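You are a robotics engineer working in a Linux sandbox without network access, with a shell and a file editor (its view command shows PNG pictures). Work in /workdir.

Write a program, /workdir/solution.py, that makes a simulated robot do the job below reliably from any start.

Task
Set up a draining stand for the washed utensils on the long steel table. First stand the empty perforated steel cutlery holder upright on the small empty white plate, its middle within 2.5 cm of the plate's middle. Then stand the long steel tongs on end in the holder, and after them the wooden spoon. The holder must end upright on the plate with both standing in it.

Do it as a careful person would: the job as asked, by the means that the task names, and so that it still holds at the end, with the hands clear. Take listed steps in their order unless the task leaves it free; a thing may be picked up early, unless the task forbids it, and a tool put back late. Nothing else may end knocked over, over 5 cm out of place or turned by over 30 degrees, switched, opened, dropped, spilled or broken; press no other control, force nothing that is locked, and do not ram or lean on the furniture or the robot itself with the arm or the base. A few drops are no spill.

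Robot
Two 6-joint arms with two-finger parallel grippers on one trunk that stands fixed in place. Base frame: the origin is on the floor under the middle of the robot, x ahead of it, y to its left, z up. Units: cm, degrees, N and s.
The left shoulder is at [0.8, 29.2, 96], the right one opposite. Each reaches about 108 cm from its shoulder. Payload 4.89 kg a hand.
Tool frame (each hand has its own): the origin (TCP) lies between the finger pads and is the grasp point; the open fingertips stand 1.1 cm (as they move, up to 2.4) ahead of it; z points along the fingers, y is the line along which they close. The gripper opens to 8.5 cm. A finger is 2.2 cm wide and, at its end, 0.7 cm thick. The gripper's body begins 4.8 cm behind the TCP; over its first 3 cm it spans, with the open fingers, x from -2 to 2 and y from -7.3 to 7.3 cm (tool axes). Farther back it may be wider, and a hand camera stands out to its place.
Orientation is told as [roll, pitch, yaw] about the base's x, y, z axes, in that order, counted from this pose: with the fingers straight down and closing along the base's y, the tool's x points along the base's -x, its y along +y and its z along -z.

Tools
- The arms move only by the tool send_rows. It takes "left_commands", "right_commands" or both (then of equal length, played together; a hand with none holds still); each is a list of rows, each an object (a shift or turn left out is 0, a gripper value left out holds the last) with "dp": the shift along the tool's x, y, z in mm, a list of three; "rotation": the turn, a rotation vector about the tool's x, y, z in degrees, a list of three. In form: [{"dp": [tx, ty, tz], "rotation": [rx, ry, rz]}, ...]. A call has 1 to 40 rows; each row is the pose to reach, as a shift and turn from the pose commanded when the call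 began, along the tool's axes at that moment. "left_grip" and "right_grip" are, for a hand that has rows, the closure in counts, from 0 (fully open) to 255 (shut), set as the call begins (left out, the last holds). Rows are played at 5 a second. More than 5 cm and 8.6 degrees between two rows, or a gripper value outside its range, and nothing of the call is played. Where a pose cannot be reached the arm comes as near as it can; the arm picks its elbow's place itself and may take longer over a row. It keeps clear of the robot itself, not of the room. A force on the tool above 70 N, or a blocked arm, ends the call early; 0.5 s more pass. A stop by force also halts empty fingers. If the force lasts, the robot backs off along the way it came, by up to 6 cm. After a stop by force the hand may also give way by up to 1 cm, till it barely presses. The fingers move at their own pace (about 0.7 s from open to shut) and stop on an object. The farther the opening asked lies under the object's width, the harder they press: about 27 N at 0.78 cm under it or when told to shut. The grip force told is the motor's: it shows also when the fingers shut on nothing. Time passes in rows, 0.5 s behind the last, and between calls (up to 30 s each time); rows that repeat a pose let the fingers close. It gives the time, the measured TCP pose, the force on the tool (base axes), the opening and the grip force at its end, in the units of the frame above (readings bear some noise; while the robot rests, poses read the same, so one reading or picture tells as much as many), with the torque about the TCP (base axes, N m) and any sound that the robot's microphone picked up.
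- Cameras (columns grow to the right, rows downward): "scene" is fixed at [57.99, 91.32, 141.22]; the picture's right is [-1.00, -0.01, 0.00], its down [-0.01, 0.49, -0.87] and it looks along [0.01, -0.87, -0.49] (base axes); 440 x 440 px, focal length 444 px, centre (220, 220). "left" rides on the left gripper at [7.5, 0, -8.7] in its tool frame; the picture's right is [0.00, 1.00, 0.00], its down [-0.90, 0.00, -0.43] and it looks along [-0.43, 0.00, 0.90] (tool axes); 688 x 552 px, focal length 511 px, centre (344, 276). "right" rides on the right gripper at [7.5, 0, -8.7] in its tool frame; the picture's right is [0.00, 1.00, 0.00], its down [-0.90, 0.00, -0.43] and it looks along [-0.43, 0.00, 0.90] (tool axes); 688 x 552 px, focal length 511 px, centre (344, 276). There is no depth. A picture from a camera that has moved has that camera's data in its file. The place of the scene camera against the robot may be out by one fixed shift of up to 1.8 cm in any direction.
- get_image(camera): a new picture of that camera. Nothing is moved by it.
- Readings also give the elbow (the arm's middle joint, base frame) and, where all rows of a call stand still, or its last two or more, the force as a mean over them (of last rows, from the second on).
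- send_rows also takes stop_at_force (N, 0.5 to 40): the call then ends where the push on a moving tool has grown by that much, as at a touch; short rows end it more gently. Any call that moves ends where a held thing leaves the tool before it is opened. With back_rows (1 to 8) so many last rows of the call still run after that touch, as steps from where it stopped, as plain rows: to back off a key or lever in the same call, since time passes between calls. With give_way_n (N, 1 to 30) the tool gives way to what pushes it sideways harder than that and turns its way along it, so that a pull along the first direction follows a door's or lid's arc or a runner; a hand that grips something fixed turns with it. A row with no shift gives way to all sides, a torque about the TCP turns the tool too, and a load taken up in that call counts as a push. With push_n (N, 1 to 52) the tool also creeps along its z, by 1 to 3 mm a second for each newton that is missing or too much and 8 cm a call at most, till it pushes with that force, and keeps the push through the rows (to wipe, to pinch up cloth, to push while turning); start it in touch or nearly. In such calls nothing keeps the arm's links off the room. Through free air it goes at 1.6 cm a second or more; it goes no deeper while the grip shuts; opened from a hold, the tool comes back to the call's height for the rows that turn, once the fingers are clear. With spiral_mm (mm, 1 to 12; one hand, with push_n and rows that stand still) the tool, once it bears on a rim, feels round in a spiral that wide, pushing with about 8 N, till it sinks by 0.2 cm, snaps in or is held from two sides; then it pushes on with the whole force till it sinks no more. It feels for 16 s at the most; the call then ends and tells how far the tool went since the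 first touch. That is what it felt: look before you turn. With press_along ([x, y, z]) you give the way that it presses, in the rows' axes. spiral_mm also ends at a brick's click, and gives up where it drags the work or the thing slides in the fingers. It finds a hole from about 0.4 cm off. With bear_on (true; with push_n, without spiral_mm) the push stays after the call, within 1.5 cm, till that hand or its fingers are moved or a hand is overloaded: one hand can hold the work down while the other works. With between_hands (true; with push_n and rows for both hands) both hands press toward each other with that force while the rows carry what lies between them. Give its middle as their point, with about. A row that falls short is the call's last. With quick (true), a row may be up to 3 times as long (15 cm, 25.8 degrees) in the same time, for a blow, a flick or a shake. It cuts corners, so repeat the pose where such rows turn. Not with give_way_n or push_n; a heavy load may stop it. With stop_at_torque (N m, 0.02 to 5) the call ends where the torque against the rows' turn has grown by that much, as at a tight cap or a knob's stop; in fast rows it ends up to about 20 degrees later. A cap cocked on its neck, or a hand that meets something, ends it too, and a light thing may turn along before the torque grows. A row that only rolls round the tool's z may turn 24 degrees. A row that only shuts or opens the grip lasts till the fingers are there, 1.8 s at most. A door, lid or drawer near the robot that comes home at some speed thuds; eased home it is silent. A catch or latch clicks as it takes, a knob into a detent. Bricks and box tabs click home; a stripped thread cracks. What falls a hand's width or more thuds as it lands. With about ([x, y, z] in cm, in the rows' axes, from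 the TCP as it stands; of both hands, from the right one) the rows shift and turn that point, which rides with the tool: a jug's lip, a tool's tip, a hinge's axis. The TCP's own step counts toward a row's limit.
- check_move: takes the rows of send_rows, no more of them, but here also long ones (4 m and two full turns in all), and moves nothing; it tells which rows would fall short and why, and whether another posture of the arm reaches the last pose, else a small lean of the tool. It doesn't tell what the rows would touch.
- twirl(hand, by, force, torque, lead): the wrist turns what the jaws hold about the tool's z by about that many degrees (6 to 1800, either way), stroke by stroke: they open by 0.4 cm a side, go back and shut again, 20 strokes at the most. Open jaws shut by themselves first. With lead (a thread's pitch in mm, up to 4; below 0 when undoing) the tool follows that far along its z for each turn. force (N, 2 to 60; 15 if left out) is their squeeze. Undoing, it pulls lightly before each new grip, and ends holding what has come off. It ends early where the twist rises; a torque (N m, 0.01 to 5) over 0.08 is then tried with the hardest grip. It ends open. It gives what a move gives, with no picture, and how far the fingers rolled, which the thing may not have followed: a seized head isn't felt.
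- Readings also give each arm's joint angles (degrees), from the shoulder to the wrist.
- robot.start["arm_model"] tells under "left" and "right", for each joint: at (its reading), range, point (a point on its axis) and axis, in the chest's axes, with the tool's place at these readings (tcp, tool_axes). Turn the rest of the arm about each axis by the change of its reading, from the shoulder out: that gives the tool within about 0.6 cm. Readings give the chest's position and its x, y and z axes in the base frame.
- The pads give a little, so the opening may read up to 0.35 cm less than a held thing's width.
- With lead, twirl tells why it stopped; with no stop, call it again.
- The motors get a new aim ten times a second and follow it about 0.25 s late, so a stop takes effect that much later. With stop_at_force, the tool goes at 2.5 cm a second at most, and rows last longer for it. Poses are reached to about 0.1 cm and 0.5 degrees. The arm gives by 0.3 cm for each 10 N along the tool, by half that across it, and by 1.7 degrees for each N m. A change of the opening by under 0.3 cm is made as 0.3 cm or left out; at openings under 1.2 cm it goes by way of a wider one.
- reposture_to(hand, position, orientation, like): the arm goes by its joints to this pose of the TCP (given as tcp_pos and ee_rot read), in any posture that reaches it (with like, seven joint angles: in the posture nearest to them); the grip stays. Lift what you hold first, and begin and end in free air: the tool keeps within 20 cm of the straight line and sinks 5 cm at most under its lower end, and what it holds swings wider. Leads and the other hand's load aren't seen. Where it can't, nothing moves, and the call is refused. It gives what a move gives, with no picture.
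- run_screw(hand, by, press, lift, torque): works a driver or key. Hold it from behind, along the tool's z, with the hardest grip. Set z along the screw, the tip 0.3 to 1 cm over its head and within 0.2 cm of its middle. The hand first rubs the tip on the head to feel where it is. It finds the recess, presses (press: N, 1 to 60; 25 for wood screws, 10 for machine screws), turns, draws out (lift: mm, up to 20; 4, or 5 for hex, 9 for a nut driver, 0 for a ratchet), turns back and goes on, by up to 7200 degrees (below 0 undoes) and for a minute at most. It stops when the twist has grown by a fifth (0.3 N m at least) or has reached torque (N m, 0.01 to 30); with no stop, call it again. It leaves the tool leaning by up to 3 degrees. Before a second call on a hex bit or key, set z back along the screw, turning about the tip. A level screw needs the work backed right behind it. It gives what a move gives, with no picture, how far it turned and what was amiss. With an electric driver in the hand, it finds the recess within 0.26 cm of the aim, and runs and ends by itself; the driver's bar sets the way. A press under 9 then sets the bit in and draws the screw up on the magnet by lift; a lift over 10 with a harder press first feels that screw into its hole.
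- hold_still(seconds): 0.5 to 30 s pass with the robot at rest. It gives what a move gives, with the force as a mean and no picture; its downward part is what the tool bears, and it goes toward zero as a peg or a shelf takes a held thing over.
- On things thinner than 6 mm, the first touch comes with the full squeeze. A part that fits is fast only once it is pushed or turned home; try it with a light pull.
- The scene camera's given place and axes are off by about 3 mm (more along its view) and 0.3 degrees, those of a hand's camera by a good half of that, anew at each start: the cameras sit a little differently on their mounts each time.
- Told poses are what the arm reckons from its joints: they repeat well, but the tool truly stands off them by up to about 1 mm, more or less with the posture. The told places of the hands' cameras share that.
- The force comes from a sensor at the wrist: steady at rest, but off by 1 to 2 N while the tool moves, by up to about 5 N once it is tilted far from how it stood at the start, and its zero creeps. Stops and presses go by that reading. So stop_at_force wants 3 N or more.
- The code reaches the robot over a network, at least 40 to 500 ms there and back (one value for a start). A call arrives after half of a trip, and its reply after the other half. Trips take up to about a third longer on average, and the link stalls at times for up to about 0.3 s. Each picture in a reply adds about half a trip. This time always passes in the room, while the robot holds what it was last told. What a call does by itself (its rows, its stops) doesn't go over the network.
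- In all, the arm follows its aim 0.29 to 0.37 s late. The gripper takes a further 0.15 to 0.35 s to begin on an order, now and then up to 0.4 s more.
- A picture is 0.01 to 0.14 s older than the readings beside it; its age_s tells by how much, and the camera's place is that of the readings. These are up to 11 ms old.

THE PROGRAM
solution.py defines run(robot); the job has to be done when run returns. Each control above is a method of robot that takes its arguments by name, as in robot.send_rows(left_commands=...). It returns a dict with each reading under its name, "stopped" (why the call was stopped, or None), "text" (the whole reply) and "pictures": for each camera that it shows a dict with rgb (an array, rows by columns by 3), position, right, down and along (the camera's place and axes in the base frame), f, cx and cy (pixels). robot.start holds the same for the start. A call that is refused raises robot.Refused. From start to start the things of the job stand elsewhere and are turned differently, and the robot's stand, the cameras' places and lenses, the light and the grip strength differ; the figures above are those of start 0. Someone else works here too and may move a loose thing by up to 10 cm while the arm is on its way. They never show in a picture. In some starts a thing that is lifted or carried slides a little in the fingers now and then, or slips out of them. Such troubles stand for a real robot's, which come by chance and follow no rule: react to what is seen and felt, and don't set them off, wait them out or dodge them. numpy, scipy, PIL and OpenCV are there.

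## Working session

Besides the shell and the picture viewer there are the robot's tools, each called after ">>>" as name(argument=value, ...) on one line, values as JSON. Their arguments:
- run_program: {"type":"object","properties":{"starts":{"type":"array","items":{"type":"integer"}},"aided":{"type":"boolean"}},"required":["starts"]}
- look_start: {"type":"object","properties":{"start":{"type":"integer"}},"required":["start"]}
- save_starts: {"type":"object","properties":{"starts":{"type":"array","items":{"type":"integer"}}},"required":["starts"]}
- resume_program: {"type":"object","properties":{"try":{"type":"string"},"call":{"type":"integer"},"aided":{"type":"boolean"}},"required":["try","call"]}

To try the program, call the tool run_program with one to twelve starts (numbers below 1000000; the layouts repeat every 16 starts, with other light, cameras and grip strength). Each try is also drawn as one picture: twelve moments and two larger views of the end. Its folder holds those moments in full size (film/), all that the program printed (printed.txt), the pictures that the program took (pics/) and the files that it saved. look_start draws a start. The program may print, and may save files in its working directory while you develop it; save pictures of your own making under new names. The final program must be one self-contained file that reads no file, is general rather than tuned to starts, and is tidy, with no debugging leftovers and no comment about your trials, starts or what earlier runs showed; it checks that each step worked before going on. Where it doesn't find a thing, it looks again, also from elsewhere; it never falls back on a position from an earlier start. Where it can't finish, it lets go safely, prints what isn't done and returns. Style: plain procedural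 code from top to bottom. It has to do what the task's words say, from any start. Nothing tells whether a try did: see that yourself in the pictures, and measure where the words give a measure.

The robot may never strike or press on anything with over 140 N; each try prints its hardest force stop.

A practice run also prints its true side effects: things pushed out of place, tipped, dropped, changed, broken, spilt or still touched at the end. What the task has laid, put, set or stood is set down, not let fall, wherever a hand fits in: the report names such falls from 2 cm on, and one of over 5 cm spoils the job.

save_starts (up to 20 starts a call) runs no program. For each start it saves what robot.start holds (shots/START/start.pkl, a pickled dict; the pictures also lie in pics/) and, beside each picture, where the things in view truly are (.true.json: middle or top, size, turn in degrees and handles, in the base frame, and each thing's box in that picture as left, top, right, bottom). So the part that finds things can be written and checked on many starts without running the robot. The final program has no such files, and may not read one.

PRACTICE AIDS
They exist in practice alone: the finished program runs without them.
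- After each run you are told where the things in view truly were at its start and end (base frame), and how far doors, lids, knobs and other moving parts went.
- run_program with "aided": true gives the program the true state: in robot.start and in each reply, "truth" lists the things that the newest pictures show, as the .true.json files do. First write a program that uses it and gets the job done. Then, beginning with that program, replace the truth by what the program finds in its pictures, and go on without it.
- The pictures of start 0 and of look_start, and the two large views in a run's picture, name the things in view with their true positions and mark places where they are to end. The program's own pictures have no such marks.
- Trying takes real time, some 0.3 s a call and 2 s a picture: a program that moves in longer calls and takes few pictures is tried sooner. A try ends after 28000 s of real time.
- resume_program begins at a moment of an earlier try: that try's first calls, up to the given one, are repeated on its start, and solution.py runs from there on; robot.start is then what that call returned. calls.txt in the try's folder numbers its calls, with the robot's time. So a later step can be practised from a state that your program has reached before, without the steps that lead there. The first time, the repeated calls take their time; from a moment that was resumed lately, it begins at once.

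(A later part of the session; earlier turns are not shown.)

```bash
cd /workdir; wc -l dev/core.py solution.py; sed -n 1,330p dev/core.py
```

```text
  940 dev/core.py
  938 solution.py
 1878 total
"""Set up a draining stand: the cutlery holder on the plate, then the tongs and the spoon in the holder.

Units are cm and degrees; poses are 4 x 4 matrices in the base frame. Things are found by matching their outlines
to the edges in the hand cameras' pictures. What else stands on the table is measured by stereo and kept clear of.
"""
import itertools

import cv2
import numpy as np
from scipy import fft, ndimage
from scipy.spatial import cKDTree
from scipy.spatial.transform import Rotation

UP = np.array([0.0, 0.0, 1.0])
FINGERS_DOWN = np.diag([-1.0, 1.0, -1.0])
CAMERA = np.array([7.5, 0.0, -8.7])     # in the tool frame
CAMERA_TILT = 25.4
OPEN = 8.5
HOOK = 3.0                              # the opening at which the fingers drag a thing
SIDE = {"left": 1, "right": -1}
OTHER = {"left": "right", "right": "left"}
UTENSILS = ("tongs", "spoon")

TABLE = 85.0
CARRY = TABLE + 36                      # utensils are turned on end at this height
PLATE_WELL = 0.7                        # the plate's middle, over the table
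HOLDER_DEPTH = 13.0                     # from the middle of the rim down to the floor inside
RIM = 5.45
TONGS_SPREAD = 7.0                      # each arm's angle to the middle line
CENTRED = 1.6                           # how far the holder may stand off the plate's middle
SEEN = 0.27                             # least share of an outline that has to match

now = {}                                # the robot's newest readings
world = {}                              # the things' poses, the table's front edge and the clutter
chance = np.random.default_rng(0)


# ---------------------------------------------------------------- geometry

def unit(v):
    return np.asarray(v, float) / np.linalg.norm(v, axis=-1, keepdims=True)


def level(azimuth):
    a = np.radians(azimuth)
    return np.stack([np.cos(a), np.sin(a), 0 * a], -1)


def heading(v):
    return np.degrees(np.arctan2(v[1], v[0]))


def turn(axis, degrees):
    return Rotation.from_rotvec(unit(axis) * degrees, degrees=True).as_matrix()


def rotvec(R):
    return Rotation.from_matrix(R).as_rotvec(degrees=True)


def pose(p, R=np.eye(3)):
    T = np.zeros(np.shape(p)[:-1] + (4, 4))
    T[..., :3, :3], T[..., :3, 3], T[..., 3, 3] = R, p, 1
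    return T


def axes(x, z):
    """The rotation with this x axis and its z axis as near to z as can be."""
    y = unit(np.cross(z, x))
    return np.stack([unit(x), y, np.cross(unit(x), y)], -1)


def shifted(T, shift):
    return pose(T[:3, 3] + shift, T[:3, :3])


def backed(T, distance):
    return shifted(T, -T[:3, 2] * distance)


def turned(T, point, axis, degrees):
    return pose(point, turn(axis, degrees)) @ shifted(T, -point)


def placed(T, points):
    return points @ np.swapaxes(T[..., :3, :3], -1, -2) + T[..., None, :3, 3]


def apart(A, B):
    """Horizontal distance between two poses."""
    return np.linalg.norm(A[:2, 3] - B[:2, 3])


def between(poses, cm, degrees, ease=False):
    """Small steps through the poses, without the first one."""
    steps = []
    for A, B in zip(poses, poses[1:]):
        shift, twist = B[:3, 3] - A[:3, 3], rotvec(A[:3, :3].T @ B[:3, :3])
        length = max(np.linalg.norm(shift) / cm, np.linalg.norm(twist) / degrees) * (1.5 if ease else 1)
        t = np.linspace(0, 1, int(length) + 2)[1:, None]
        t = t * t * (3 - 2 * t) if ease else t
        steps += list(pose(A[:3, 3] + t * shift, A[:3, :3] @ Rotation.from_rotvec(t * twist, degrees=True).as_matrix()))
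    return steps


# ---------------------------------------------------------------- shapes of the things and of the hand

def outline(*lines):
    """Rows of (point, offset, direction) along lines of (x, y, z, offset); the offset is across the line of sight."""
    rows = []
    for line in lines:
        line = np.array(line, float)
        for a, b in zip(line, line[1:]):
            n = max(1, round(np.linalg.norm(b[:3] - a[:3]) / 0.8))
            rows += [np.r_[a + (b - a) * (k + 0.5) / n, unit(b[:3] - a[:3])] for k in range(n)]
    return np.array(rows)


def ring(radius, z=0, offset=0):
    return [[*(radius * level(a))[:2], z, offset] for a in range(0, 361, 9)]


def tongs_side(arm):
    """The contour of one arm of the tongs: a strip that ends in a paddle."""
    corners = [(0, -0.8), (0, 0.8), (24.3, 0.8), (24.3, 1.8), (31.6, 1.8), (31.6, -0.8), (0, -0.8)]
    return [[s, arm * (0.35 + s * np.tan(np.radians(TONGS_SPREAD))), z, 0] for s, z in corners]


def foot_lines(radius):
    return [[[0, *(k * radius * level(a))[:2], 0] for k in (1, -1)] for a in range(0, 180, 30)]


def spoon_bowl(z=0):
    half = [(27, 1.1), (29.5, 2.2), (31.3, 2.65), (33, 2), (34.4, 0.6)]
    return [[s, w, z, 0] for s, w in half + [(s, -w) for s, w in half[::-1]]]


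# A round thing's origin is the middle of its rim. A utensil's origin is its foot, with x along it.
# "rest" is the height of the origin on the table, "pinch" the opening at which the fingers hold the thing,
# "leans_at" how far from the holder's middle a utensil passes the rim that it leans on.
SHAPES = {
    "plate": dict(
        edges=outline(ring(8.9)), body=outline(ring(8.9))[:, :3],
        channel="grey", rest=1.75, yaws=[0], middle=0),
    "holder": dict(
        edges=outline(ring(RIM, 0, 0.25), ring(RIM, 0, -0.25)),
        body=outline(*[ring(5.6 - 0.075 * d, -d) for d in np.arange(0, 13.5, 1.2)])[:, :3],
        channel="grey", rest=13.3, yaws=[0], middle=0, pinch=(0.5, 1.3)),
    "tongs": dict(
        edges=outline(tongs_side(1), tongs_side(-1), *foot_lines(0.6)), body=outline(tongs_side(1), tongs_side(-1))[:, :3],
        channel="grey", rest=0.8, yaws=np.arange(0, 360, 1.0), middle=16.5, pinch=(0.1, 0.6), leans_at=3.5),
    "spoon": dict(
        edges=outline([[0, 0, 0, 0.8], [27, 0, 0, 0.8]], [[0, 0, 0, -0.8], [27, 0, 0, -0.8]],
                      spoon_bowl(), *foot_lines(0.6)),
        body=outline(*[[[0, y, z, 0], [27, y, z, 0]] for y, z in ((0.8, 0), (-0.8, 0), (0, 0.8), (0, -0.8))],
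                     spoon_bowl(0.6), spoon_bowl(-0.6))[:, :3],
        channel="wood", rest=0.8, yaws=np.arange(0, 360, 2.0), middle=17.8, pinch=(1.2, 2.0), leans_at=4.3),
}


def lying(name, x, y, yaw, base=TABLE):
    return pose([x, y, base + SHAPES[name]["rest"]], turn(UP, yaw))


def middle(name, T):
    return T[..., :3, 3] + T[..., :3, 0] * SHAPES[name]["middle"]


def hand_boxes(width):
    """Fingers, links, knuckles, body, socket, camera and wrist as (x from, to, |y| from, to, z from, to) in the tool frame."""
    half = width / 2
    return np.array([
        [-1.2, 1.2, half - 0.1, half + 1.1, -1.6, 2.4 - width ** 2 / 60],
        [-2.0, 2.0, half - 0.1, half + 3.6, -4.8, -1.4],
        [-2.0, 2.0, 0, min(7.4, 6.35 + 0.25 * width), -9.6, -4.8],
        [-3.9, 3.9, 0, 3.9, -18, -9.2],
        [-5.7, -3.0, 0, 1.6, -12, -7.9],
        [3.5, 9.9, 0, 1.8, -12, -7.8],
        [-6.0, 6.0, 0, 6.0, -30, -18]])


def hand_gap(poses, width, points):
    """The least distance between the points and the hand on its way through the poses."""
    boxes, gap = hand_boxes(width), 9.0
    for T in between(poses[:1] + poses, 1.5, 5):
        p = (points - T[:3, 3]) @ T[:3, :3]
        p[:, 1] = abs(p[:, 1])
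        p = p[(abs(p[:, 0]) < 13) & (p[:, 1] < 11) & (p[:, 2] < 6), None]
        outside = np.maximum(np.maximum(boxes[:, 0::2] - p, p - boxes[:, 1::2]), 0)
        gap = np.linalg.norm(outside, axis=-1).min(initial=gap)
    return gap


def thing_gap(poses, name, tree):
    """The least distance between the tree's points and the thing on its way through the poses."""
    way = np.array(between(poses[:1] + poses, 1.0, 2.5))
    return min(9.0, tree.query(placed(way, SHAPES[name]["body"]), distance_upper_bound=3)[0].min())


def obstacles(*but):
    things = [placed(world[name], SHAPES[name]["body"]) for name in SHAPES if name not in but and name in world]
    return np.vstack([world["clutter"]] + things)


def thinned(points, cell):
    return points[np.unique(np.round(points / cell), axis=0, return_index=True)[1]]


def around(points, centre, radius):
    return points[np.linalg.norm(points[:, :2] - centre[:2], axis=1) < radius]


def with_space_below(points):
    """The points and the space under them, for what hangs over the table may tip down."""
    below = (points - np.arange(0, 30, 2)[:, None, None] * UP).reshape(-1, 3)
    return thinned(below[below[:, 2] > TABLE + 1], 0.6)


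# ---------------------------------------------------------------- moving

def tool(hand):
    R = Rotation.from_euler("xyz", now[hand + "_ee_rot"], degrees=True).as_matrix()
    return pose(now[hand + "_tcp_pos"], R @ FINGERS_DOWN)


def rows_for(hand, poses):
    relative = np.linalg.inv(tool(hand)) @ np.array(poses)
    return [{"dp": (T[:3, 3] * 10).tolist(), "rotation": rotvec(T[:3, :3]).tolist()} for T in relative]


def play(robot, hand, poses, width=None, **options):
    """Play the poses as rows; True if nothing stopped them."""
    if width is not None:
        options[hand + "_grip"] = round(255 * (1 - width / OPEN))
    for first in range(0, len(poses), 40):
        now.update(robot.send_rows(**{hand + "_commands": rows_for(hand, poses[first:first + 40])}, **options))
        if now["stopped"]:
            return False
    return True


def move(robot, hand, poses, cm=4.5, degrees=8, width=None):
    """Go through free air, at so many cm and degrees a row at most; True if the hand arrived."""
    played = play(robot, hand, between([tool(hand)] + poses, cm, degrees, ease=True), width)
    return played and np.linalg.norm(tool(hand)[:3, 3] - poses[-1][:3, 3]) < 1


def feel(robot, hand, poses, cm, force):
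    """Go slowly till the hand touches something; True if it did."""
    return not play(robot, hand, between([tool(hand)] + poses, cm, 2), stop_at_force=force)


def grip(robot, hand, width):
    play(robot, hand, [tool(hand)] * 6, width)


def holds(hand, name):
    least, most = SHAPES[name]["pinch"]
    return least < now[hand + "_gripper_width"] < most and now[hand + "_finger_force"] > 5


def reachable(robot, hand, poses):
    try:
        return "every row is in reach" in robot.check_move(**{hand + "_commands": rows_for(hand, poses)})["text"]
    except robot.Refused:
        return False


def outward(hand, point):
    """The azimuth of a point as seen from the foot of an arm."""
    return heading(point - np.array(now["arm_model"][hand]["point"][0]))


def park(robot, hand):
    move(robot, hand, [pose([44, 34 * SIDE[hand], CARRY + 4], FINGERS_DOWN)], width=OPEN)


# ---------------------------------------------------------------- pictures

def viewpoint(target, azimuth, slant, distance):
    """The tool pose at which the camera looks at the target, slant degrees off straight down."""
    along = level(azimuth) * np.sin(np.radians(slant)) - UP * np.cos(np.radians(slant))
    R = turn(UP, azimuth) @ turn([0, -1, 0], slant - CAMERA_TILT) @ FINGERS_DOWN
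    return pose(np.asarray(target) - along * distance - R @ CAMERA, R)


def project(picture, points):
    """Columns, rows and pixels per cm of points in a picture."""
    d = points - picture["position"]
    scale = picture["f"] / np.maximum(d @ picture["along"], 0.5)
    return picture["cx"] + scale * (d @ picture["right"]), picture["cy"] + scale * (d @ picture["down"]), scale


def sample(image, u, v):
    return cv2.remap(image, u.astype(np.float32), v.astype(np.float32), cv2.INTER_LINEAR)


def prepared(picture, T, width):
    """The picture with its brightness, its wood colour and a mask of what the hand's own fingers leave free."""
    rgb = picture["rgb"].astype(np.float32)
    r, g, b = cv2.split(cv2.GaussianBlur(rgb, (0, 0), 0.7))
    wood = np.minimum((r - b) / (r + b + 40), 2.5 * (r - g) / (r + g + 40))
    free = np.ones(r.shape, np.float32)
    for box, side in itertools.product(hand_boxes(width)[:2], (1, -1)):
        corners = np.array(list(itertools.product(box[:2], side * box[2:4], box[4:])))
        pixels = np.stack(project(picture, placed(T, corners))[:2], -1)
        cv2.fillConvexPoly(free, cv2.convexHull(pixels.astype(np.int32)), 0)
    return dict(picture, grey=np.log(rgb.mean(2) + 15), wood=3 * np.clip(wood, 0.05, 0.3),
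                free=cv2.erode(free, np.ones((7, 7)), borderValue=0))


def look(robot, hand, T=None):
    """A picture from the hand's camera, taken where the hand is or, with open fingers, at T."""
    if T is not None:
        move(robot, hand, [T], width=OPEN)
    picture = robot.get_image(camera=hand)["pictures"][hand]
    return prepared(picture, tool(hand), now[hand + "_gripper_width"])


def edge_field(image):
    """Edges as complex numbers: up to 1 in size, at twice the gradient's angle so that its sign doesn't count."""
    g = cv2.Sobel(image, cv2.CV_32F, 1, 0) + 1j * cv2.Sobel(image, cv2.CV_32F, 0, 1)
    return g * g / (abs(g) ** 2 + 0.25)


def search(pictures, name, base=TABLE, cell=0.125):
    """Poses at which the thing might rest anywhere on the table, the best first."""
    shape = SHAPES[name]
    edges = shape["edges"][shape["edges"][:, 2] >= 0]
    x, y = np.meshgrid(np.arange(48, 104, cell), np.arange(-85, 80, cell))
```

```bash
cd /workdir; sed -n 330,660p dev/core.py
```

```text
    x, y = np.meshgrid(np.arange(48, 104, cell), np.arange(-85, 80, cell))
    plane = np.stack([x, y, np.full_like(x, base + shape["rest"] + np.median(edges[:, 2]))], -1)
    field, views = 0, 0.5
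    for picture in pictures:
        u, v, _ = project(picture, plane)
        free = cv2.erode(sample(picture["free"], u, v), np.ones((3, 3))) > 0.99
        field = field + free * edge_field(sample(cv2.GaussianBlur(picture[shape["channel"]], (0, 0), 0.6), u, v))
        views = views + free
    field = ndimage.gaussian_filter(field / views, 1.2)[::2, ::2].astype(np.complex64)
    along = edges[:, 4] + 1j * edges[:, 5]
    spots = (edges[:, 0] + 1j * edges[:, 1] + 1j * along * edges[:, 3]) / (2 * cell)
    size = [fft.next_fast_len(n + int(abs(spots).max()) + 1) for n in field.shape]
    spectrum, peaks = fft.fft2(field, size), []
    for yaw in shape["yaws"]:
        spin = np.exp(1j * np.radians(yaw))
        at = np.round(spots * spin)
        stamp = np.zeros(size, np.complex64)
        np.add.at(stamp, (at.imag.astype(int), at.real.astype(int)), -(along * spin) ** 2)
        score = fft.ifft2(spectrum * fft.fft2(stamp).conj()).real[:field.shape[0], :field.shape[1]]
        i, j = np.unravel_index(score.argmax(), score.shape)
        peaks.append((score[i, j], x[2 * i, 2 * j], y[2 * i, 2 * j], yaw))
    return np.array([lying(name, *peak[1:], base) for peak in sorted(peaks, reverse=True)[:4]])


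def agreement(picture, name, poses, blur, above):
    """For each pose and each point of the thing's outline, how well it lies on an edge and whether it is in view."""
    shape = SHAPES[name]
    edges = shape["edges"]
    points = placed(poses, edges[:, :3])
    u, v, scale = project(picture, points)
    u_on, v_on, _ = project(picture, placed(poses, edges[:, :3] + 0.1 * edges[:, 4:]))
    along = np.exp(1j * np.arctan2(v_on - v, u_on - u))
    spots = u + 1j * v + 1j * along * edges[:, 3] * scale

    zoom = min(1.0, 11 * np.linalg.norm(points.mean((0, 1)) - picture["position"]) / picture["f"])
    image, free = [cv2.resize(picture[key], None, fx=zoom, fy=zoom, interpolation=cv2.INTER_AREA)
                   for key in (shape["channel"], "free")]
    field = ndimage.gaussian_filter(edge_field(cv2.GaussianBlur(image, (0, 0), 0.6)) * free, blur)
    found = sample(np.dstack([field.real, field.imag, free]).astype(np.float32),
                   (spots.real + 0.5) * zoom - 0.5, (spots.imag + 0.5) * zoom - 0.5)
    found *= points[..., 2:] > above
    return -((found[..., 0] - 1j * found[..., 1]) * along ** 2).real, found[..., 2]


def fit(pictures, name, guesses, spread, pivot=None, tries=600, above=0):
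    """The pose near the guesses that suits the pictures best, and the share of the outline that matches in each.

    The spread is that of shifts along the thing's own axes and of turns about them, through the pivot.
    """
    pivot = pose([SHAPES[name]["middle"], 0, 0] if pivot is None else pivot)
    best = np.reshape(guesses, (-1, 4, 4))
    for blur, share in ((3, 1), (2.2, 0.5), (1.6, 0.25), (1.2, 0.12), (1.2, 0.05)):
        d = chance.normal(size=(tries, 6)) * spread * np.where(chance.random((tries, 6)) < 0.12, 1, share)
        nudges = pivot @ pose(d[:, :3], Rotation.from_rotvec(d[:, 3:], degrees=True).as_matrix()) @ np.linalg.inv(pivot)
        poses = np.vstack([best, best[chance.integers(len(best), size=tries)] @ nudges])
        match, visible = np.stack([np.sum(agreement(picture, name, poses, blur, above), -1) for picture in pictures], 1)
        order = np.argsort((0.1 * visible - match).sum(0))
        best = poses[order[:12]]
    match, visible = match[:, order[0]], visible[:, order[0]]
    return best[0], (match / (visible + 3))[visible > max(10, 0.3 * visible.max())]


def refit(pictures, name, guesses):
    """The thing's pose if it rests near one of the guesses, else None."""
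    T, shares = fit(pictures, name, guesses, [0.7, 0.7, 0, 0, 0, 1.5 * (name in UTENSILS)])
    return T if len(shares) and shares.mean() > SEEN else None


def whole(pictures, name, T):
    """Whether each quarter of a utensil's outline matches, so that it isn't some other long edge."""
    edges = SHAPES[name]["edges"]
    quarter = 2 * (edges[:, 0] > 16) + (edges[:, 1] + edges[:, 3] > 0)
    match, visible = np.sum([agreement(picture, name, T[None], 1.2, 0) for picture in pictures], 0)[:, 0]
    return min(np.bincount(quarter, match) / (np.bincount(quarter, visible) + 3)) > 0.9 * SEEN


def find(pictures, name):
    """The pose of a thing that rests on the table, or of the holder on the plate; None if it isn't seen."""
    if name == "holder" and "plate" in world:
        guesses = search(pictures, name, TABLE + PLATE_WELL)
        if apart(guesses[0], world["plate"]) < 6:
            return refit(pictures, name, guesses)
    T = refit(pictures, name, search(pictures, name))
    return T if T is None or name not in UTENSILS or whole(pictures, name, T) else None


def update(pictures, name):
    """Note where the pictures show the thing; False if they don't."""
    T = find(pictures, name)
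    if T is not None:
        world[name] = T
    return T is not None


def locate(robot, hand, name):
    """Look for a thing where it was last seen, then all along the table; True if it is found."""
    x = world["edge"] + 13
    last = middle(name, world[name])[1] if name in world else 30 * SIDE[hand]
    places = [(hand, last, 26), (hand, last, 42)]
    places += [(arm, y * SIDE[arm], 30) for arm in (hand, OTHER[hand]) for y in (5, 30, 55)]
    for count, (arm, y, slant) in enumerate(places):
        if count in (2, 5):
            park(robot, OTHER[arm])
        pictures = [look(robot, arm, viewpoint([x, y + aside, TABLE + 4], 0, slant + aside, 50)) for aside in (5, -5)]
        found = update(pictures, name)
        if found:
            break
    if arm != hand:
        park(robot, arm)
    return found


def relief(pictures):
    """Points on the sharp detail of the first picture, by stereo against the others."""
    first = pictures[0]
    fine = [cv2.GaussianBlur(p["grey"], (0, 0), 0.9) - cv2.GaussianBlur(p["grey"], (0, 0), 2.5) for p in pictures]
    v, u = np.indices(fine[0].shape)
    rays = first["along"] + ((u - first["cx"])[..., None] * first["right"]
                             + (v - first["cy"])[..., None] * first["down"]) / first["f"]
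    corners = ([0, 0, -1, -1], [0, -1, 0, -1])
    frame = np.float32([u[corners], v[corners]]).T
    least, depth = np.full(u.shape, np.inf), np.zeros(u.shape)
    for distance in 1 / np.linspace(1 / 25, 1 / 170, 130):
        costs = []
        for picture, detail in zip(pictures[1:], fine[1:]):
            there = np.float32(project(picture, first["position"] + distance * rays[corners])[:2]).T
            warped = cv2.warpPerspective(detail, cv2.getPerspectiveTransform(there, frame), u.shape[::-1])
            costs.append(cv2.GaussianBlur((warped - fine[0]) ** 2, (0, 0), 2.5)
                         / cv2.GaussianBlur(warped ** 2 + fine[0] ** 2 + 1e-5, (0, 0), 2.5))
        cost = (sum(costs) - 0.7 * np.max(costs, 0)) / (len(costs) - 0.7)
        depth[cost < least] = distance
        least = np.minimum(cost, least)
    sure = (least < 0.2) & (abs(fine[0]) > 0.025) & (cv2.erode(first["free"], np.ones((9, 9))) > 0.5)
    points = first["position"] + rays[sure] * depth[sure, None]
    points = points[points[:, 2] > TABLE - 0.8]
    return points[cKDTree(points).query_ball_point(points, 0.8, return_length=True) >= 15]


def survey(robot):
    """Find the table's edge, the four things and the clutter around them; gives the names of those not found."""
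    pictures, clouds = [], []
    world["edge"] = 64.0
    for hand, y in (("right", -10), ("right", -45), ("left", 28)):
        V = viewpoint([world["edge"] + 15, y, TABLE], 0, 28, 58)
        shots = [look(robot, hand, shifted(V, [dx, dy, 0])) for dx, dy in ((0, 0), (3, -2), (1.5, 4), (-5, 2), (-2, -6))]
        clouds.append(relief(shots))
        pictures += shots[2:]
        flat = np.vstack(clouds)
        flat = flat[flat[:, 2] < TABLE + 0.4, 0]
        if len(flat) > 100:
            counts, bins = np.histogram(flat, np.arange(45, 85, 0.5))
            world["edge"] = bins[np.convolve(counts, [1, 2, 1], "same").argmax()] + 0.25
    missing = [name for name in SHAPES if not update(pictures, name) and not locate(robot, "left", name)]

    points = thinned(np.vstack(clouds), 0.5)
    world["clutter"] = np.zeros((0, 3))
    own = cKDTree(obstacles()).query(points)[0] < 1.6
    tops = points[~own & (points[:, 2] > TABLE + 1.2) & (points[:, 0] > world["edge"] - 15)]
    world["clutter"] = np.vstack([tops, tops - UP * 1.5])
    return missing


# ---------------------------------------------------------------- picking up

def reach_down(robot, hand, name, G, way_in, across):
    """Bring the open fingers to the thing, seeing on the way that it is still there; True if they are at it."""
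    across = unit(across * [1, 1, 0])
    for distance in (15, 5, 0):
        if distance:
            arrived = move(robot, hand, [shifted(G, way_in * distance)], cm=3)
        elif name == "holder":
            arrived = not feel(robot, hand, [G], 0.4, 4)
        else:
            if not feel(robot, hand, [shifted(G, way_in)], 0.4, 5):
                feel(robot, hand, [shifted(G, UP * 0.4), shifted(G, -UP * 0.5)], 0.08, 4)
            arrived = tool(hand)[2, 3] < G[2, 3] + 0.45
            move(robot, hand, [shifted(tool(hand), UP * 0.2)])
        T = refit([look(robot, hand)], name, world[name])
        if not arrived or T is None:
            return False
        offset = middle(name, T) - middle(name, world[name])
        if abs(offset @ across) > 0.8 or (distance == 15 and np.linalg.norm(offset) > 1.5):
            return False
        if distance:
            G, world[name] = [shifted(P, across * (offset @ across)) for P in (G, world[name])]
    return True


def back_out(robot, hand, way_in, distance):
    T = tool(hand)
    move(robot, hand, [shifted(T, way_in * 4)], cm=1.5)
    move(robot, hand, [shifted(T, way_in * distance)])


# ---------------------------------------------------------------- the holder

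def rim_grip(hand, T, swing=0):
    """The tool pose that pinches the holder's wall on the arm's own side, the fingers tilted along the rim."""
    azimuth = outward(hand, T[:3, 3]) + swing
    ahead, out = level(azimuth), level(azimuth + 90 * SIDE[hand])
    wall = unit(-UP - 0.074 * out)
    z = wall * np.cos(np.radians(25)) + ahead * np.sin(np.radians(25))
    return pose(T[:3, 3] + out * 5.42 + wall * 1.5 - z * 0.3, axes(z * (ahead @ z) - ahead, z))


def plate_view(hand, azimuth):
    return viewpoint(world["plate"][:3, 3] + [0, -5 * SIDE[hand], 5], -azimuth * SIDE[hand], 40, 48)


def pick_holder(robot, hand):
    """Pinch the holder's rim; gives the swing of the grip, or None if the holder isn't held."""
    points = obstacles("holder")
    for swing in (0, 20, -20, 40, -40, 60, -60):
        G = rim_grip(hand, world["holder"], swing)
        way = [shifted(G, UP * 22), G]
        if hand_gap(way, 4.5, points) > 1 and reachable(robot, hand, way):
            break
    else:
        return None
    move(robot, hand, way[:1], width=4.5)
    if reach_down(robot, hand, "holder", G, UP, G[:3, 1]):
        grip(robot, hand, 0)
        if holds(hand, "holder"):
            return swing
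        grip(robot, hand, 4.5)
    back_out(robot, hand, UP, CARRY - tool(hand)[2, 3])
    return None


def carry_holder(robot, hand, swing):
    """Carry the held holder over the plate, watched by the other hand, and set it down there."""
    start = tool(hand)
    across = start[:3, 1] * [1, 1, 0]
    held = np.linalg.inv(start) @ pose(world["holder"][:3, 3], axes(np.cross(across, UP), UP))
    move(robot, hand, [shifted(start, UP * 3.5)], cm=0.8)
    for attempt in range(5):
        if not holds(hand, "holder"):
            return
        goal = lying("holder", *world["plate"][:2, 3], 0, TABLE + PLATE_WELL)
        across = rim_grip(hand, goal, swing)[:3, 1] * [1, 1, 0]
        over = pose(goal[:3, 3] + UP * 3, axes(np.cross(across, UP), UP)) @ np.linalg.inv(held)
        T = tool(hand)
        if attempt and apart(T @ held, goal) < 0.6 and np.linalg.norm(rotvec(T[:3, :3].T @ over[:3, :3])) < 3:
            break
        way = [over]
        if thing_gap([T @ held, over @ held], "holder", cKDTree(world["clutter"])) < 1.5:
            way = [shifted(P, [world["edge"] + 10 - P[0, 3], 0, 0]) for P in (T, over)] + way
        move(robot, hand, way, cm=2, degrees=4)
        world["holder"] = tool(hand) @ held
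        if holds(hand, "holder"):
            pictures = [look(robot, OTHER[hand], plate_view(OTHER[hand], azimuth)) for azimuth in (35, 65)]
            update(pictures, "plate")
            T, shares = fit(pictures + [look(robot, hand)], "holder", world["holder"], [0.8, 0.1, 0.5, 1, 4, 3],
                            np.linalg.inv(held)[:3, 3], 800)
            if len(shares) and shares.mean() > SEEN:
                held = np.linalg.inv(tool(hand)) @ T
    feel(robot, hand, [shifted(tool(hand), -UP * 6)], 0.12, 4)


def stand_holder(robot):
    """One try at standing the holder on the plate; True if it was taken hold of."""
    hand = "left" if world["holder"][1, 3] >= world["plate"][1, 3] - 6 else "right"
    move(robot, OTHER[hand], [plate_view(OTHER[hand], 65)], width=OPEN)
    swing = pick_holder(robot, hand)
    if swing is None:
        locate(robot, hand, "holder")
        return False
    carry_holder(robot, hand, swing)
    world["holder"] = lying("holder", *world["holder"][:2, 3], 0, TABLE + PLATE_WELL)
    grip(robot, hand, 3.5)
    back_out(robot, hand, UP, CARRY - tool(hand)[2, 3])
    return True


# ---------------------------------------------------------------- the utensils

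def rod_grip(name, T, arm, s, roll, width):
    """The tool pose that pinches a lying utensil s cm from its foot, and the utensil's pose in the shut fingers.

    The tongs are taken by one arm. The hand leans to the utensil's top, so that it points down once that stands.
    """
    splay = arm * TONGS_SPREAD if name == "tongs" else 0
    along = level(heading(T[:3, 0]) + splay)
    point = T[:3, 3] + along * s + T[:3, 1] * 0.05 * splay
    z = -along * np.sin(np.radians(20)) - UP * np.cos(np.radians(20))
    R = turn(along, roll) @ axes(z * (along @ z) - along, z)
    lowest = 1.1 * abs(R[2, 0]) + (width / 2 + 0.7) * abs(R[2, 1])
    G = pose(point - R[:, 2] * (2.4 + (TABLE + lowest - point[2]) / -R[2, 2]), R)
    return G, point, along


def beyond(name, points):
    """The points without those that the lying utensil all but touches."""
    return points[cKDTree(placed(world[name], SHAPES[name]["body"])).query(points)[0] > 1.2]


def lifting_places(name):
    """Poses just over the table, the best first, where nothing hangs over the utensil and it is clear of the edge."""
    T, points = world[name], obstacles(name)
    overhead = cKDTree(points[points[:, 2] > TABLE + 2.5, :2])
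    dx, dy, yaw = np.mgrid[-12:6.1:0.5, -10:12.1:1, -20:21:2].reshape(3, -1)
    spin = Rotation.from_rotvec(yaw[:, None] * UP, degrees=True).as_matrix()
    places = pose(middle(name, T) + np.stack([dx, dy, 0 * dx + 2.5], -1), spin) @ shifted(T, -middle(name, T))
    body = SHAPES[name]["body"][::2]
    spots = placed(places, body)[..., :2]
    gaps = np.minimum(overhead.query(spots, distance_upper_bound=4)[0], 4)
    foot_in, top_in = [spots[:, end, 0].min(1) - world["edge"] for end in (body[:, 0] < 2, body[:, 0] > 24)]
    cost = 0.15 * np.hypot(dx, dy) + 0.02 * abs(yaw) - 5 * np.minimum(gaps.min(1), 1.7) - 2 * gaps.mean(1)
    cost += 2 * np.maximum(0, 1.2 - foot_in) + 2 * np.maximum(0, 4 - top_in)
    order = [k for k in np.argsort(cost) if gaps[k].min() > 1 and top_in[k] > 0]
    return [places[order[k]] for k in np.unique(np.geomspace(1, 3000, 30).astype(int)) - 1 if k < len(order)]


def way_out(name, G, held, places, points, margin):
    """Hand poses that draw a pinched utensil out from under things and lift it, or None."""
    tree = cKDTree(beyond(name, obstacles(name)))
    for place in places:
        L = place @ np.linalg.inv(world[name]) @ G
        way = [shifted(G, UP * 1.2), L, shifted(L, UP * (CARRY - L[2, 3]))]
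        if thing_gap([P @ held for P in way], name, tree) > margin / 2 and hand_gap(way, 1, points) > margin:
            return way
    return None


def plan_pick(robot, hand, name, margin):
    """A grip on the lying utensil and a way out for it that keep the hand so far from all else, or None."""
    T, places = world[name], lifting_places(name)
    points = with_space_below(around(obstacles(name), middle(name, T), 38))
    best, width, arms = (18.5, 2.4, (1, -1)) if name == "tongs" else (19.5, 3.6, (0,))
    options = []
    for arm, s, roll in itertools.product(arms, (0, 1.5, -1.5, 3), (0, 5, -5, 10, -10, 15, -15)):
```

```bash
cd /workdir; sed -n 660,1000p dev/core.py; cat dev/harness.py; cat dev/build.sh; cat dev/ed.py
```

```text
    for arm, s, roll in itertools.product(arms, (0, 1.5, -1.5, 3), (0, 5, -5, 10, -10, 15, -15)):
        G, point, along = rod_grip(name, T, arm, best + s, roll, width)
        gap = hand_gap([backed(G, 30), G], width, points)
        if gap > margin:
            cost = 0.5 * abs(s) + 0.15 * abs(roll) + 0.1 * point[0] - 1.5 * min(gap, 2.5)
            held = np.linalg.inv(shifted(G, UP * 0.15)) @ turned(T, point, along, roll)
            options.append((cost, len(options), G, held))
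    for _, _, G, held in sorted(options)[:12]:
        way = way_out(name, G, held, places, points, margin)
        if way and reachable(robot, hand, [backed(G, 30), G] + way):
            return G, width, held, way
    return None


def plan_drag(robot, hand, name):
    """Where the fingers hook behind the utensil's near side and where they draw it to, or None.

    It is drawn to the table's edge, with its wide end a little farther in so that it can't tip off.
    """
    T, points, centre = world[name], obstacles(name), middle(name, world[name])
    side = np.sign(T[0, 1])
    splay = -TONGS_SPREAD * side if name == "tongs" else 0
    along = level(heading(T[:3, 0]) + splay)
    back = np.cross(UP, along) * side
    pull = world["edge"] + 3.5 - centre[0]
    place = shifted(turned(T, centre, UP, -78 * side - heading(T[:3, 0])), [pull, 0, 0])
    if pull > -1 or back[0] < 0.7 or thing_gap([T, place], name, cKDTree(beyond(name, points))) < 0.3:
        return None
    options = []
    for s, slant in itertools.product((15.5, 17.5, 19.5, 22), (35, 43, 50, 57)):
        point = T[:3, 3] + along * s - back * (0.35 if splay else -0.7)
        R = axes(-back - UP * np.tan(np.radians(slant)), -UP)
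        corner = point + back * (0.7 + 1.4 * np.tan(np.radians(slant))) - UP * 0.75
        G = pose(corner - R @ [1.1, 0, 2.2], R)
        end = place @ np.linalg.inv(T) @ shifted(G, -back * 0.7)
        gap = hand_gap([backed(G, 25), G, end, backed(end, 25)], HOOK, points)
        camera = placed(G, np.array([[9.9, 0, -7.8], [6.0, 0, -7.8]]))
        if gap > 0.5 and np.all((camera[:, 2] > TABLE + 0.7) | (camera[:, 0] < world["edge"] - 1.2)):
            options.append((0.4 * abs(s - 17) + 0.03 * slant - 3 * min(gap, 2.2), len(options), G, end))
    return next(((G, end) for _, _, G, end in sorted(options) if reachable(robot, hand, [backed(G, 25), G, end])), None)


def drag(robot, hand, name, G, end):
    """Draw a lying utensil briskly out from under things with the tips of the open fingers."""
    move(robot, hand, [backed(G, 25)], width=HOOK)
    if reach_down(robot, hand, name, G, -G[:3, 2], G[:3, 0]):
        T = tool(hand)
        play(robot, hand, between([T, shifted(end, UP * (T[2, 3] + 0.4 - end[2, 3]))], 2, 6))
        move(robot, hand, [shifted(tool(hand), -tool(hand)[:3, 0] * 0.5)])
    back_out(robot, hand, -tool(hand)[:3, 2], 25)


def lay_back(robot, hand, way):
    """Take the held utensil back along the way it was lifted, lay it on the table and let go."""
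    move(robot, hand, [way[2]], cm=3, degrees=6)
    if not feel(robot, hand, [way[1]], 0.5, 5):
        feel(robot, hand, [shifted(way[1], -UP * 4)], 0.12, 4)
    grip(robot, hand, now[hand + "_gripper_width"] + 1.5)
    back_out(robot, hand, UP, CARRY - tool(hand)[2, 3])


def pick_utensil(robot, hand, name):
    """Pinch the lying utensil and lift it clear; gives its pose in the hand and the way it went, or None."""
    plan = plan_pick(robot, hand, name, 1.4)
    if plan is None:
        hook = plan_drag(robot, hand, name)
        if hook:
            drag(robot, hand, name, *hook)
            return None
    plan = plan or plan_pick(robot, hand, name, 0.9) or plan_pick(robot, hand, name, 0.4)
    if plan is None:
        return None
    G, opening, held, way = plan
    move(robot, hand, [backed(G, 30)], width=opening)
    if reach_down(robot, hand, name, G, -G[:3, 2], G[:3, 1]):
        grip(robot, hand, 0)
    if not holds(hand, name):
        grip(robot, hand, opening)
        back_out(robot, hand, -G[:3, 2], 30)
        return None
    move(robot, hand, way[:2], cm=2.4, degrees=6)
    if holds(hand, name):
        move(robot, hand, way[2:], cm=2)
    if holds(hand, name):
        return held, way
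    rest = [P for P in way[1:] if P[2, 3] > tool(hand)[2, 3] - 0.5]
    move(robot, hand, rest or way[2:], cm=2.5)
    return None


def upright(name, held, foot, mouth, azimuth):
    """The utensil's pose from its foot through a point of the holder's mouth, held from the given azimuth."""
    side = np.linalg.inv(held)[2, 2] * level(azimuth)
    return pose(foot, axes(mouth - foot, side))


def stand_options(hand, name):
    """Ways to put a utensil in: cost, then foot, entry and resting point at the rim, then the hand's azimuth."""
    rim = world["holder"][:3, 3]
    floor, radial = rim - UP * HOLDER_DEPTH, outward(hand, rim)
    for swing in (0, 12, -12, 24, -24, 36, -36):
        azimuth = radial + swing
        if name == "tongs":
            d = level(azimuth)
            yield 0.03 * abs(swing - 12 * SIDE[hand]), floor + 1.9 * d, rim + 1.0 * d, rim + 3.6 * d, azimuth
            continue
        for lean, aside in itertools.product(range(0, 360, 15), (0, 1.2, -1.2, 2.2, -2.2)):
            d, off = level(lean), level(lean + 90) * aside
            back, front = np.sqrt(2.9 ** 2 - aside ** 2), np.sqrt(3.9 ** 2 - aside ** 2)
            yield (0.02 * abs(swing) + 0.5 * abs(aside), floor + off - back * d, rim + off + (front - 2.5) * d,
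                   rim + off + front * d, azimuth)


def stand_way(name, held, option):
    """Hand poses from over the holder's mouth down to where the utensil leans on the rim."""
    _, foot, entry, rest, azimuth = option
    going_in, resting = upright(name, held, foot, entry, azimuth), upright(name, held, foot, rest, azimuth)
    way = [shifted(going_in, (entry - foot) * 1.3), shifted(going_in, (entry - foot) * 0.3), shifted(resting, UP * 1.5), resting]
    return [T @ np.linalg.inv(held) for T in way]


def plan_stand(robot, hand, name, held, tried):
    """The way in that keeps the hand and the utensil best clear of the rim, the other utensil and the clutter."""
    near = around(obstacles(name, "holder", "plate"), world["holder"][:3, 3], 40)
    tree = cKDTree(near)
    points = np.vstack([near, placed(world["holder"], SHAPES["holder"]["body"])])
    ranked = []
    for option in stand_options(hand, name):
        way = stand_way(name, held, option)
        if way[-1][2, 2] < -0.15 and all(np.linalg.norm(option[1] - foot) > 1.5 for foot in tried):
            gap = thing_gap([T @ held for T in way], name, tree)
            ranked.append((option[0] - 4 * min(gap, 1.5), len(ranked), gap, option, way))
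    checked = []
    for cost, index, gap, option, way in sorted(ranked)[:40]:
        room = hand_gap(way + [backed(way[-1], 8)], SHAPES[name]["pinch"][1] + 0.8, points)
        if gap > 0.15 and room > 0.3:
            checked.append((cost - 3 * min(room, 1.5), index, option, way))
    return next((option for _, _, option, way in sorted(checked) if reachable(robot, hand, way)), None)


def side_view(hand):
    """Where the free hand watches from, square to the hand that works."""
    rim = world["holder"][:3, 3]
    return viewpoint(rim + UP * 17, outward(OTHER[hand], rim) - 90 * SIDE[hand], 70, 57)


def in_hand(picture, hand, name, held):
    """The utensil's pose in the fingers as the picture shows it, or as before if it isn't made out."""
    pinch = np.array([0, 0, 1.6])
    guesses = [tool(hand) @ turned(held @ pose([slide, 0, 0]), pinch, [0, 1, 0], swing)
               for swing in np.arange(-40, 41, 1.5) for slide in (-2, 0, 2)]
    T, shares = fit([picture], name, guesses, [1.5, 0.05, 0.3, 2, 1.5, 0.5], placed(np.linalg.inv(held), pinch[None])[0],
                    1500, world["holder"][2, 3])
    return np.linalg.inv(tool(hand)) @ T if len(shares) and shares.mean() > SEEN else held


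def put_in(robot, hand, name, held):
    """Stand the held utensil in the holder and let go; False if it is still in the hand."""
    tried = []
    for _ in range(4):
        option = plan_stand(robot, hand, name, held, tried)
        if option is None:
            return False
        move(robot, hand, [shifted(stand_way(name, held, option)[0], UP * 2)], cm=2.5, degrees=5)
        if not holds(hand, name):
            return True
        picture = look(robot, OTHER[hand])
        holder = refit([picture], "holder", world["holder"])
        if holder is None:
            return False
        moved = apart(holder, world["holder"]) > 0.8
        world["holder"] = holder if moved else world["holder"]
        before, held = held, in_hand(picture, hand, name, held)
        if moved or np.linalg.norm(held[:3, 3] - before[:3, 3]) > 2.5:
            continue

        way = stand_way(name, held, option)
        move(robot, hand, way[:1], cm=1, degrees=3)
        if not feel(robot, hand, way[1:3], 0.45, 4):
            feel(robot, hand, [shifted(way[3], -UP * 2)], 0.08, 3)
        if holds(hand, name) and (tool(hand) @ held)[2, 3] > option[1][2] + 1.9:
            tried.append(option[1])
            move(robot, hand, [P for P in way[1::-1] if P[2, 3] > tool(hand)[2, 3]] or way[:1], cm=1.5, degrees=3)
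            continue

        world[name] = tool(hand) @ held
        grip(robot, hand, SHAPES[name]["pinch"][1] + 0.8)
        T = tool(hand)
        move(robot, hand, [backed(T, 5)], cm=0.5)
        move(robot, hand, [backed(T, 12), shifted(backed(T, 18), UP * 12)])
        return True
    return False


def leaning_guesses(name, count=12000):
    """Poses in which a utensil may stand in the holder, most of them with the foot at the wall or leaning on the rim."""
    rim = world["holder"][:3, 3]
    at_foot, at_mouth, facing = level(chance.uniform(0, 360, (3, count)))
    foot = rim - UP * HOLDER_DEPTH + at_foot * 3.8 * np.minimum(np.sqrt(chance.uniform(0, 1.5, (count, 1))), 1)
    reach = chance.normal(SHAPES[name]["leans_at"], 0.25, (count, 1)) * np.minimum(chance.uniform(0.2, 5, (count, 1)), 1)
    return pose(foot, axes(rim + at_mouth * reach - foot, facing))


def fit_standing(pictures, name, guesses):
    """The mean share of the utensil's outline that matches over the holder's rim, and its pose there."""
    rim = world["holder"][:3, 3]
    T, _ = fit(pictures, name, guesses, [0.8, 0.4, 0.4, 15, 2.5, 2.5], tries=1500, above=rim[2])
    T, shares = fit(pictures, name, T, [3, 0.1, 0.1, 60 if name == "spoon" else 5, 0.3, 0.3], tries=1500, above=rim[2])
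    foot = T[:3, 3] - rim + UP * HOLDER_DEPTH
    standing = np.linalg.norm(foot[:2]) < RIM and abs(foot[2]) < 5 and T[2, 0] > 0.75
    return shares.mean() if standing and sum(shares > SEEN) >= 2 else 0, T


def stands_in_holder(pictures, name):
    """Whether the pictures show the utensil standing on the holder's floor; notes its pose if so."""
    fits = [fit_standing(pictures, name, guesses) for guesses in [world[name]] + [leaning_guesses(name) for _ in range(3)]]
    share, T = max(fits, key=lambda found: found[0])
    if share < SEEN * (1 + 1.3 / len(pictures)):
        return False
    world[name] = T
    return True


def inspect(robot, names):
    """Look at the stand with both hands, again from elsewhere if need be; gives those utensils that stand in it."""
    found, pictures = [], []
    for azimuth, slant in ((55, 55), (30, 65), (75, 45)):
        target = world["plate"][:3, 3] + UP * 17
        pictures += [look(robot, hand, viewpoint(target, -azimuth * SIDE[hand], slant, 50)) for hand in SIDE]
        unseen = [name for name in ("plate", "holder") if not update(pictures[-2:], name)]
        found += [name for name in names if name not in found and stands_in_holder(pictures, name)]
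        if not unseen and len(found) == len(names):
            break
    for name in unseen:
        locate(robot, "left", name)
    return found


def stand_utensil(robot, name):
    """One try at standing a utensil on end in the holder; True if it may be in there now."""
    hand = "left" if middle(name, world[name])[1] > world["holder"][1, 3] else "right"
    move(robot, OTHER[hand], [side_view(OTHER[hand])], width=OPEN)
    if not locate(robot, hand, name):
        return True
    picked = pick_utensil(robot, hand, name)
    if not picked:
        return False
    held, way = picked
    if put_in(robot, hand, name, held):
        return True
    lay_back(robot, hand, way)
    return False


# ---------------------------------------------------------------- the job

def undone(inside):
    """The things that aren't in their places, in the order of the job."""
    on_plate = apart(world["holder"], world["plate"]) < CENTRED
    return ["holder"] * (not on_plate) + [name for name in UTENSILS if name not in inside]


def run(robot):
    now.update(robot.start)
    missing = survey(robot)
    inside, tries = [], dict.fromkeys(SHAPES, 0)
    while not missing and undone(inside) and tries[undone(inside)[0]] < 6:
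        name = undone(inside)[0]
        tries[name] += 1
        if name == "holder" and stand_holder(robot):
            inside = inspect(robot, inside)
        elif name != "holder" and stand_utensil(robot, name):
            inside = inspect(robot, inside + [name])
    for hand in SIDE:
        park(robot, hand)
    if missing:
        print("Nothing is done. Not found:", ", ".join(missing))
    elif undone(inside):
        print("Not done. Not in place:", ", ".join(undone(inside)))
    else:
        print(f"Done. The holder is {apart(world['holder'], world['plate']):.1f} cm off the plate's middle.")


# ================= practice harness (not part of the final program)
import builtins, pickle, time, traceback
_F=open('out.txt','w'); LOG=[]; TRUTH={}
def log(*a): builtins.print(*a,file=_F,flush=True)
np.set_printoptions(precision=2,suppress=True,linewidth=200)
NAMES={'plate':'side plate','holder':'cutlery holder','tongs':'long tongs','spoon':'wooden spoon'}
def _tr(name):
    t=TRUTH.get(NAMES[name]); return t and (t['centre'],t.get('yaw'),t.get('tilt'),t.get('foot_top_z'))
def _short(v):
    if isinstance(v,np.ndarray) and v.shape==(4,4): return f'<{v[:3,3]} x{v[:3,0]}>'
    if isinstance(v,np.ndarray): return str(v) if v.size<8 else f'arr{v.shape}'
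    if isinstance(v,dict): return 'pic'
    if isinstance(v,(list,tuple)): return '['+','.join(_short(k) for k in v[:6])+']'
    if isinstance(v,float): return '%.2f'%v
    return str(v) if isinstance(v,(str,int,bool,np.bool_,type(None))) else ''
def _wrap(fn,args=True):
    f=globals()[fn]
    def g(*a,**k):
        t=time.process_time(); r=f(*a,**k)
        names=[x for x in a if isinstance(x,str)]
        log(f"  {fn}{names} -> {_short(r)} cpu {time.process_time()-t:.1f}",*[_tr(n) for n in names if n in NAMES and fn in('fit','stands_in_holder','put_in','reach_down')])
        return r
    globals()[fn]=g
for fn in 'fit plan_drag plan_pick plan_stand reach_down pick_holder carry_holder locate put_in stands_in_holder reachable lay_back survey inspect'.split(): _wrap(fn)
_play=play
def play(robot,hand,poses,width=None,**o):
    r=_play(robot,hand,poses,width,**o)
    for t in now.get('truth') or []: TRUTH[t['name']]=t
    E=np.linalg.inv(poses[-1])@tool(hand); e=np.linalg.norm(E[:3,3])
    log(f"t={now['time']} {hand[0]} {now[hand+'_tcp_pos']} {now[hand+'_ee_rot']} w {now[hand+'_gripper_width']} F {now[hand+'_contact_force']}",o or '',('ERR %.1f q %s'%(e,now[hand+'_joint angles'])) if e>0.4 and r else '',('STOP '+now['stopped'][:70]) if now['stopped'] else '',[l for l in now['text'].split('\n') if 'sound' in l or 'thud' in l] or '')
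    return r
def look(robot,hand,T=None):
    import sys
    if T is not None: move(robot,hand,[T],width=OPEN)
    r=robot.get_image(camera=hand); p=r['pictures'][hand]
    for t in r.get('truth') or []: TRUTH[t['name']]=t
    f=sys._getframe(1); tag=f.f_code.co_name if f.f_code.co_name[0]!='<' else f.f_back.f_code.co_name
    LOG.append(dict(tag=tag,cam=hand,truth=r.get('truth'),pic=dict(p),tools={h:tool(h) for h in SIDE},widths={h:now[h+'_gripper_width'] for h in SIDE},world={k:v for k,v in world.items() if k!='clutter'}))
    log('  pic',len(LOG)-1,tag,hand)
    return prepared(p,tool(hand),now[hand+'_gripper_width'])
_run=run
def run(robot):
    try: _run(robot)
    except Exception: log(traceback.format_exc()); raise
    finally:
        for l in LOG: l['pic']['rgb']=cv2.imencode('.png',l['pic']['rgb'])[1]
        pickle.dump(LOG,open('log.pkl','wb')); pickle.dump(world,open('world.pkl','wb'))
        log('END',[(n,_tr(n)) for n in NAMES])
cd /workdir/dev; cat core.py harness.py > ../solution.py
class Ed:
    def __init__(s,f='core.py'): s.f=f; s.s=open(f).read()
    def rep(s,a,b):
        assert s.s.count(a)==1,(s.s.count(a),a)
        s.s=s.s.replace(a,b)
    def cut(s,a,b,new):
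        i=s.s.index(a); j=s.s.index(b,i) if b else len(s.s)
        s.s=s.s[:i]+new+s.s[j:]
    def save(s): open(s.f,'w').write(s.s)
```

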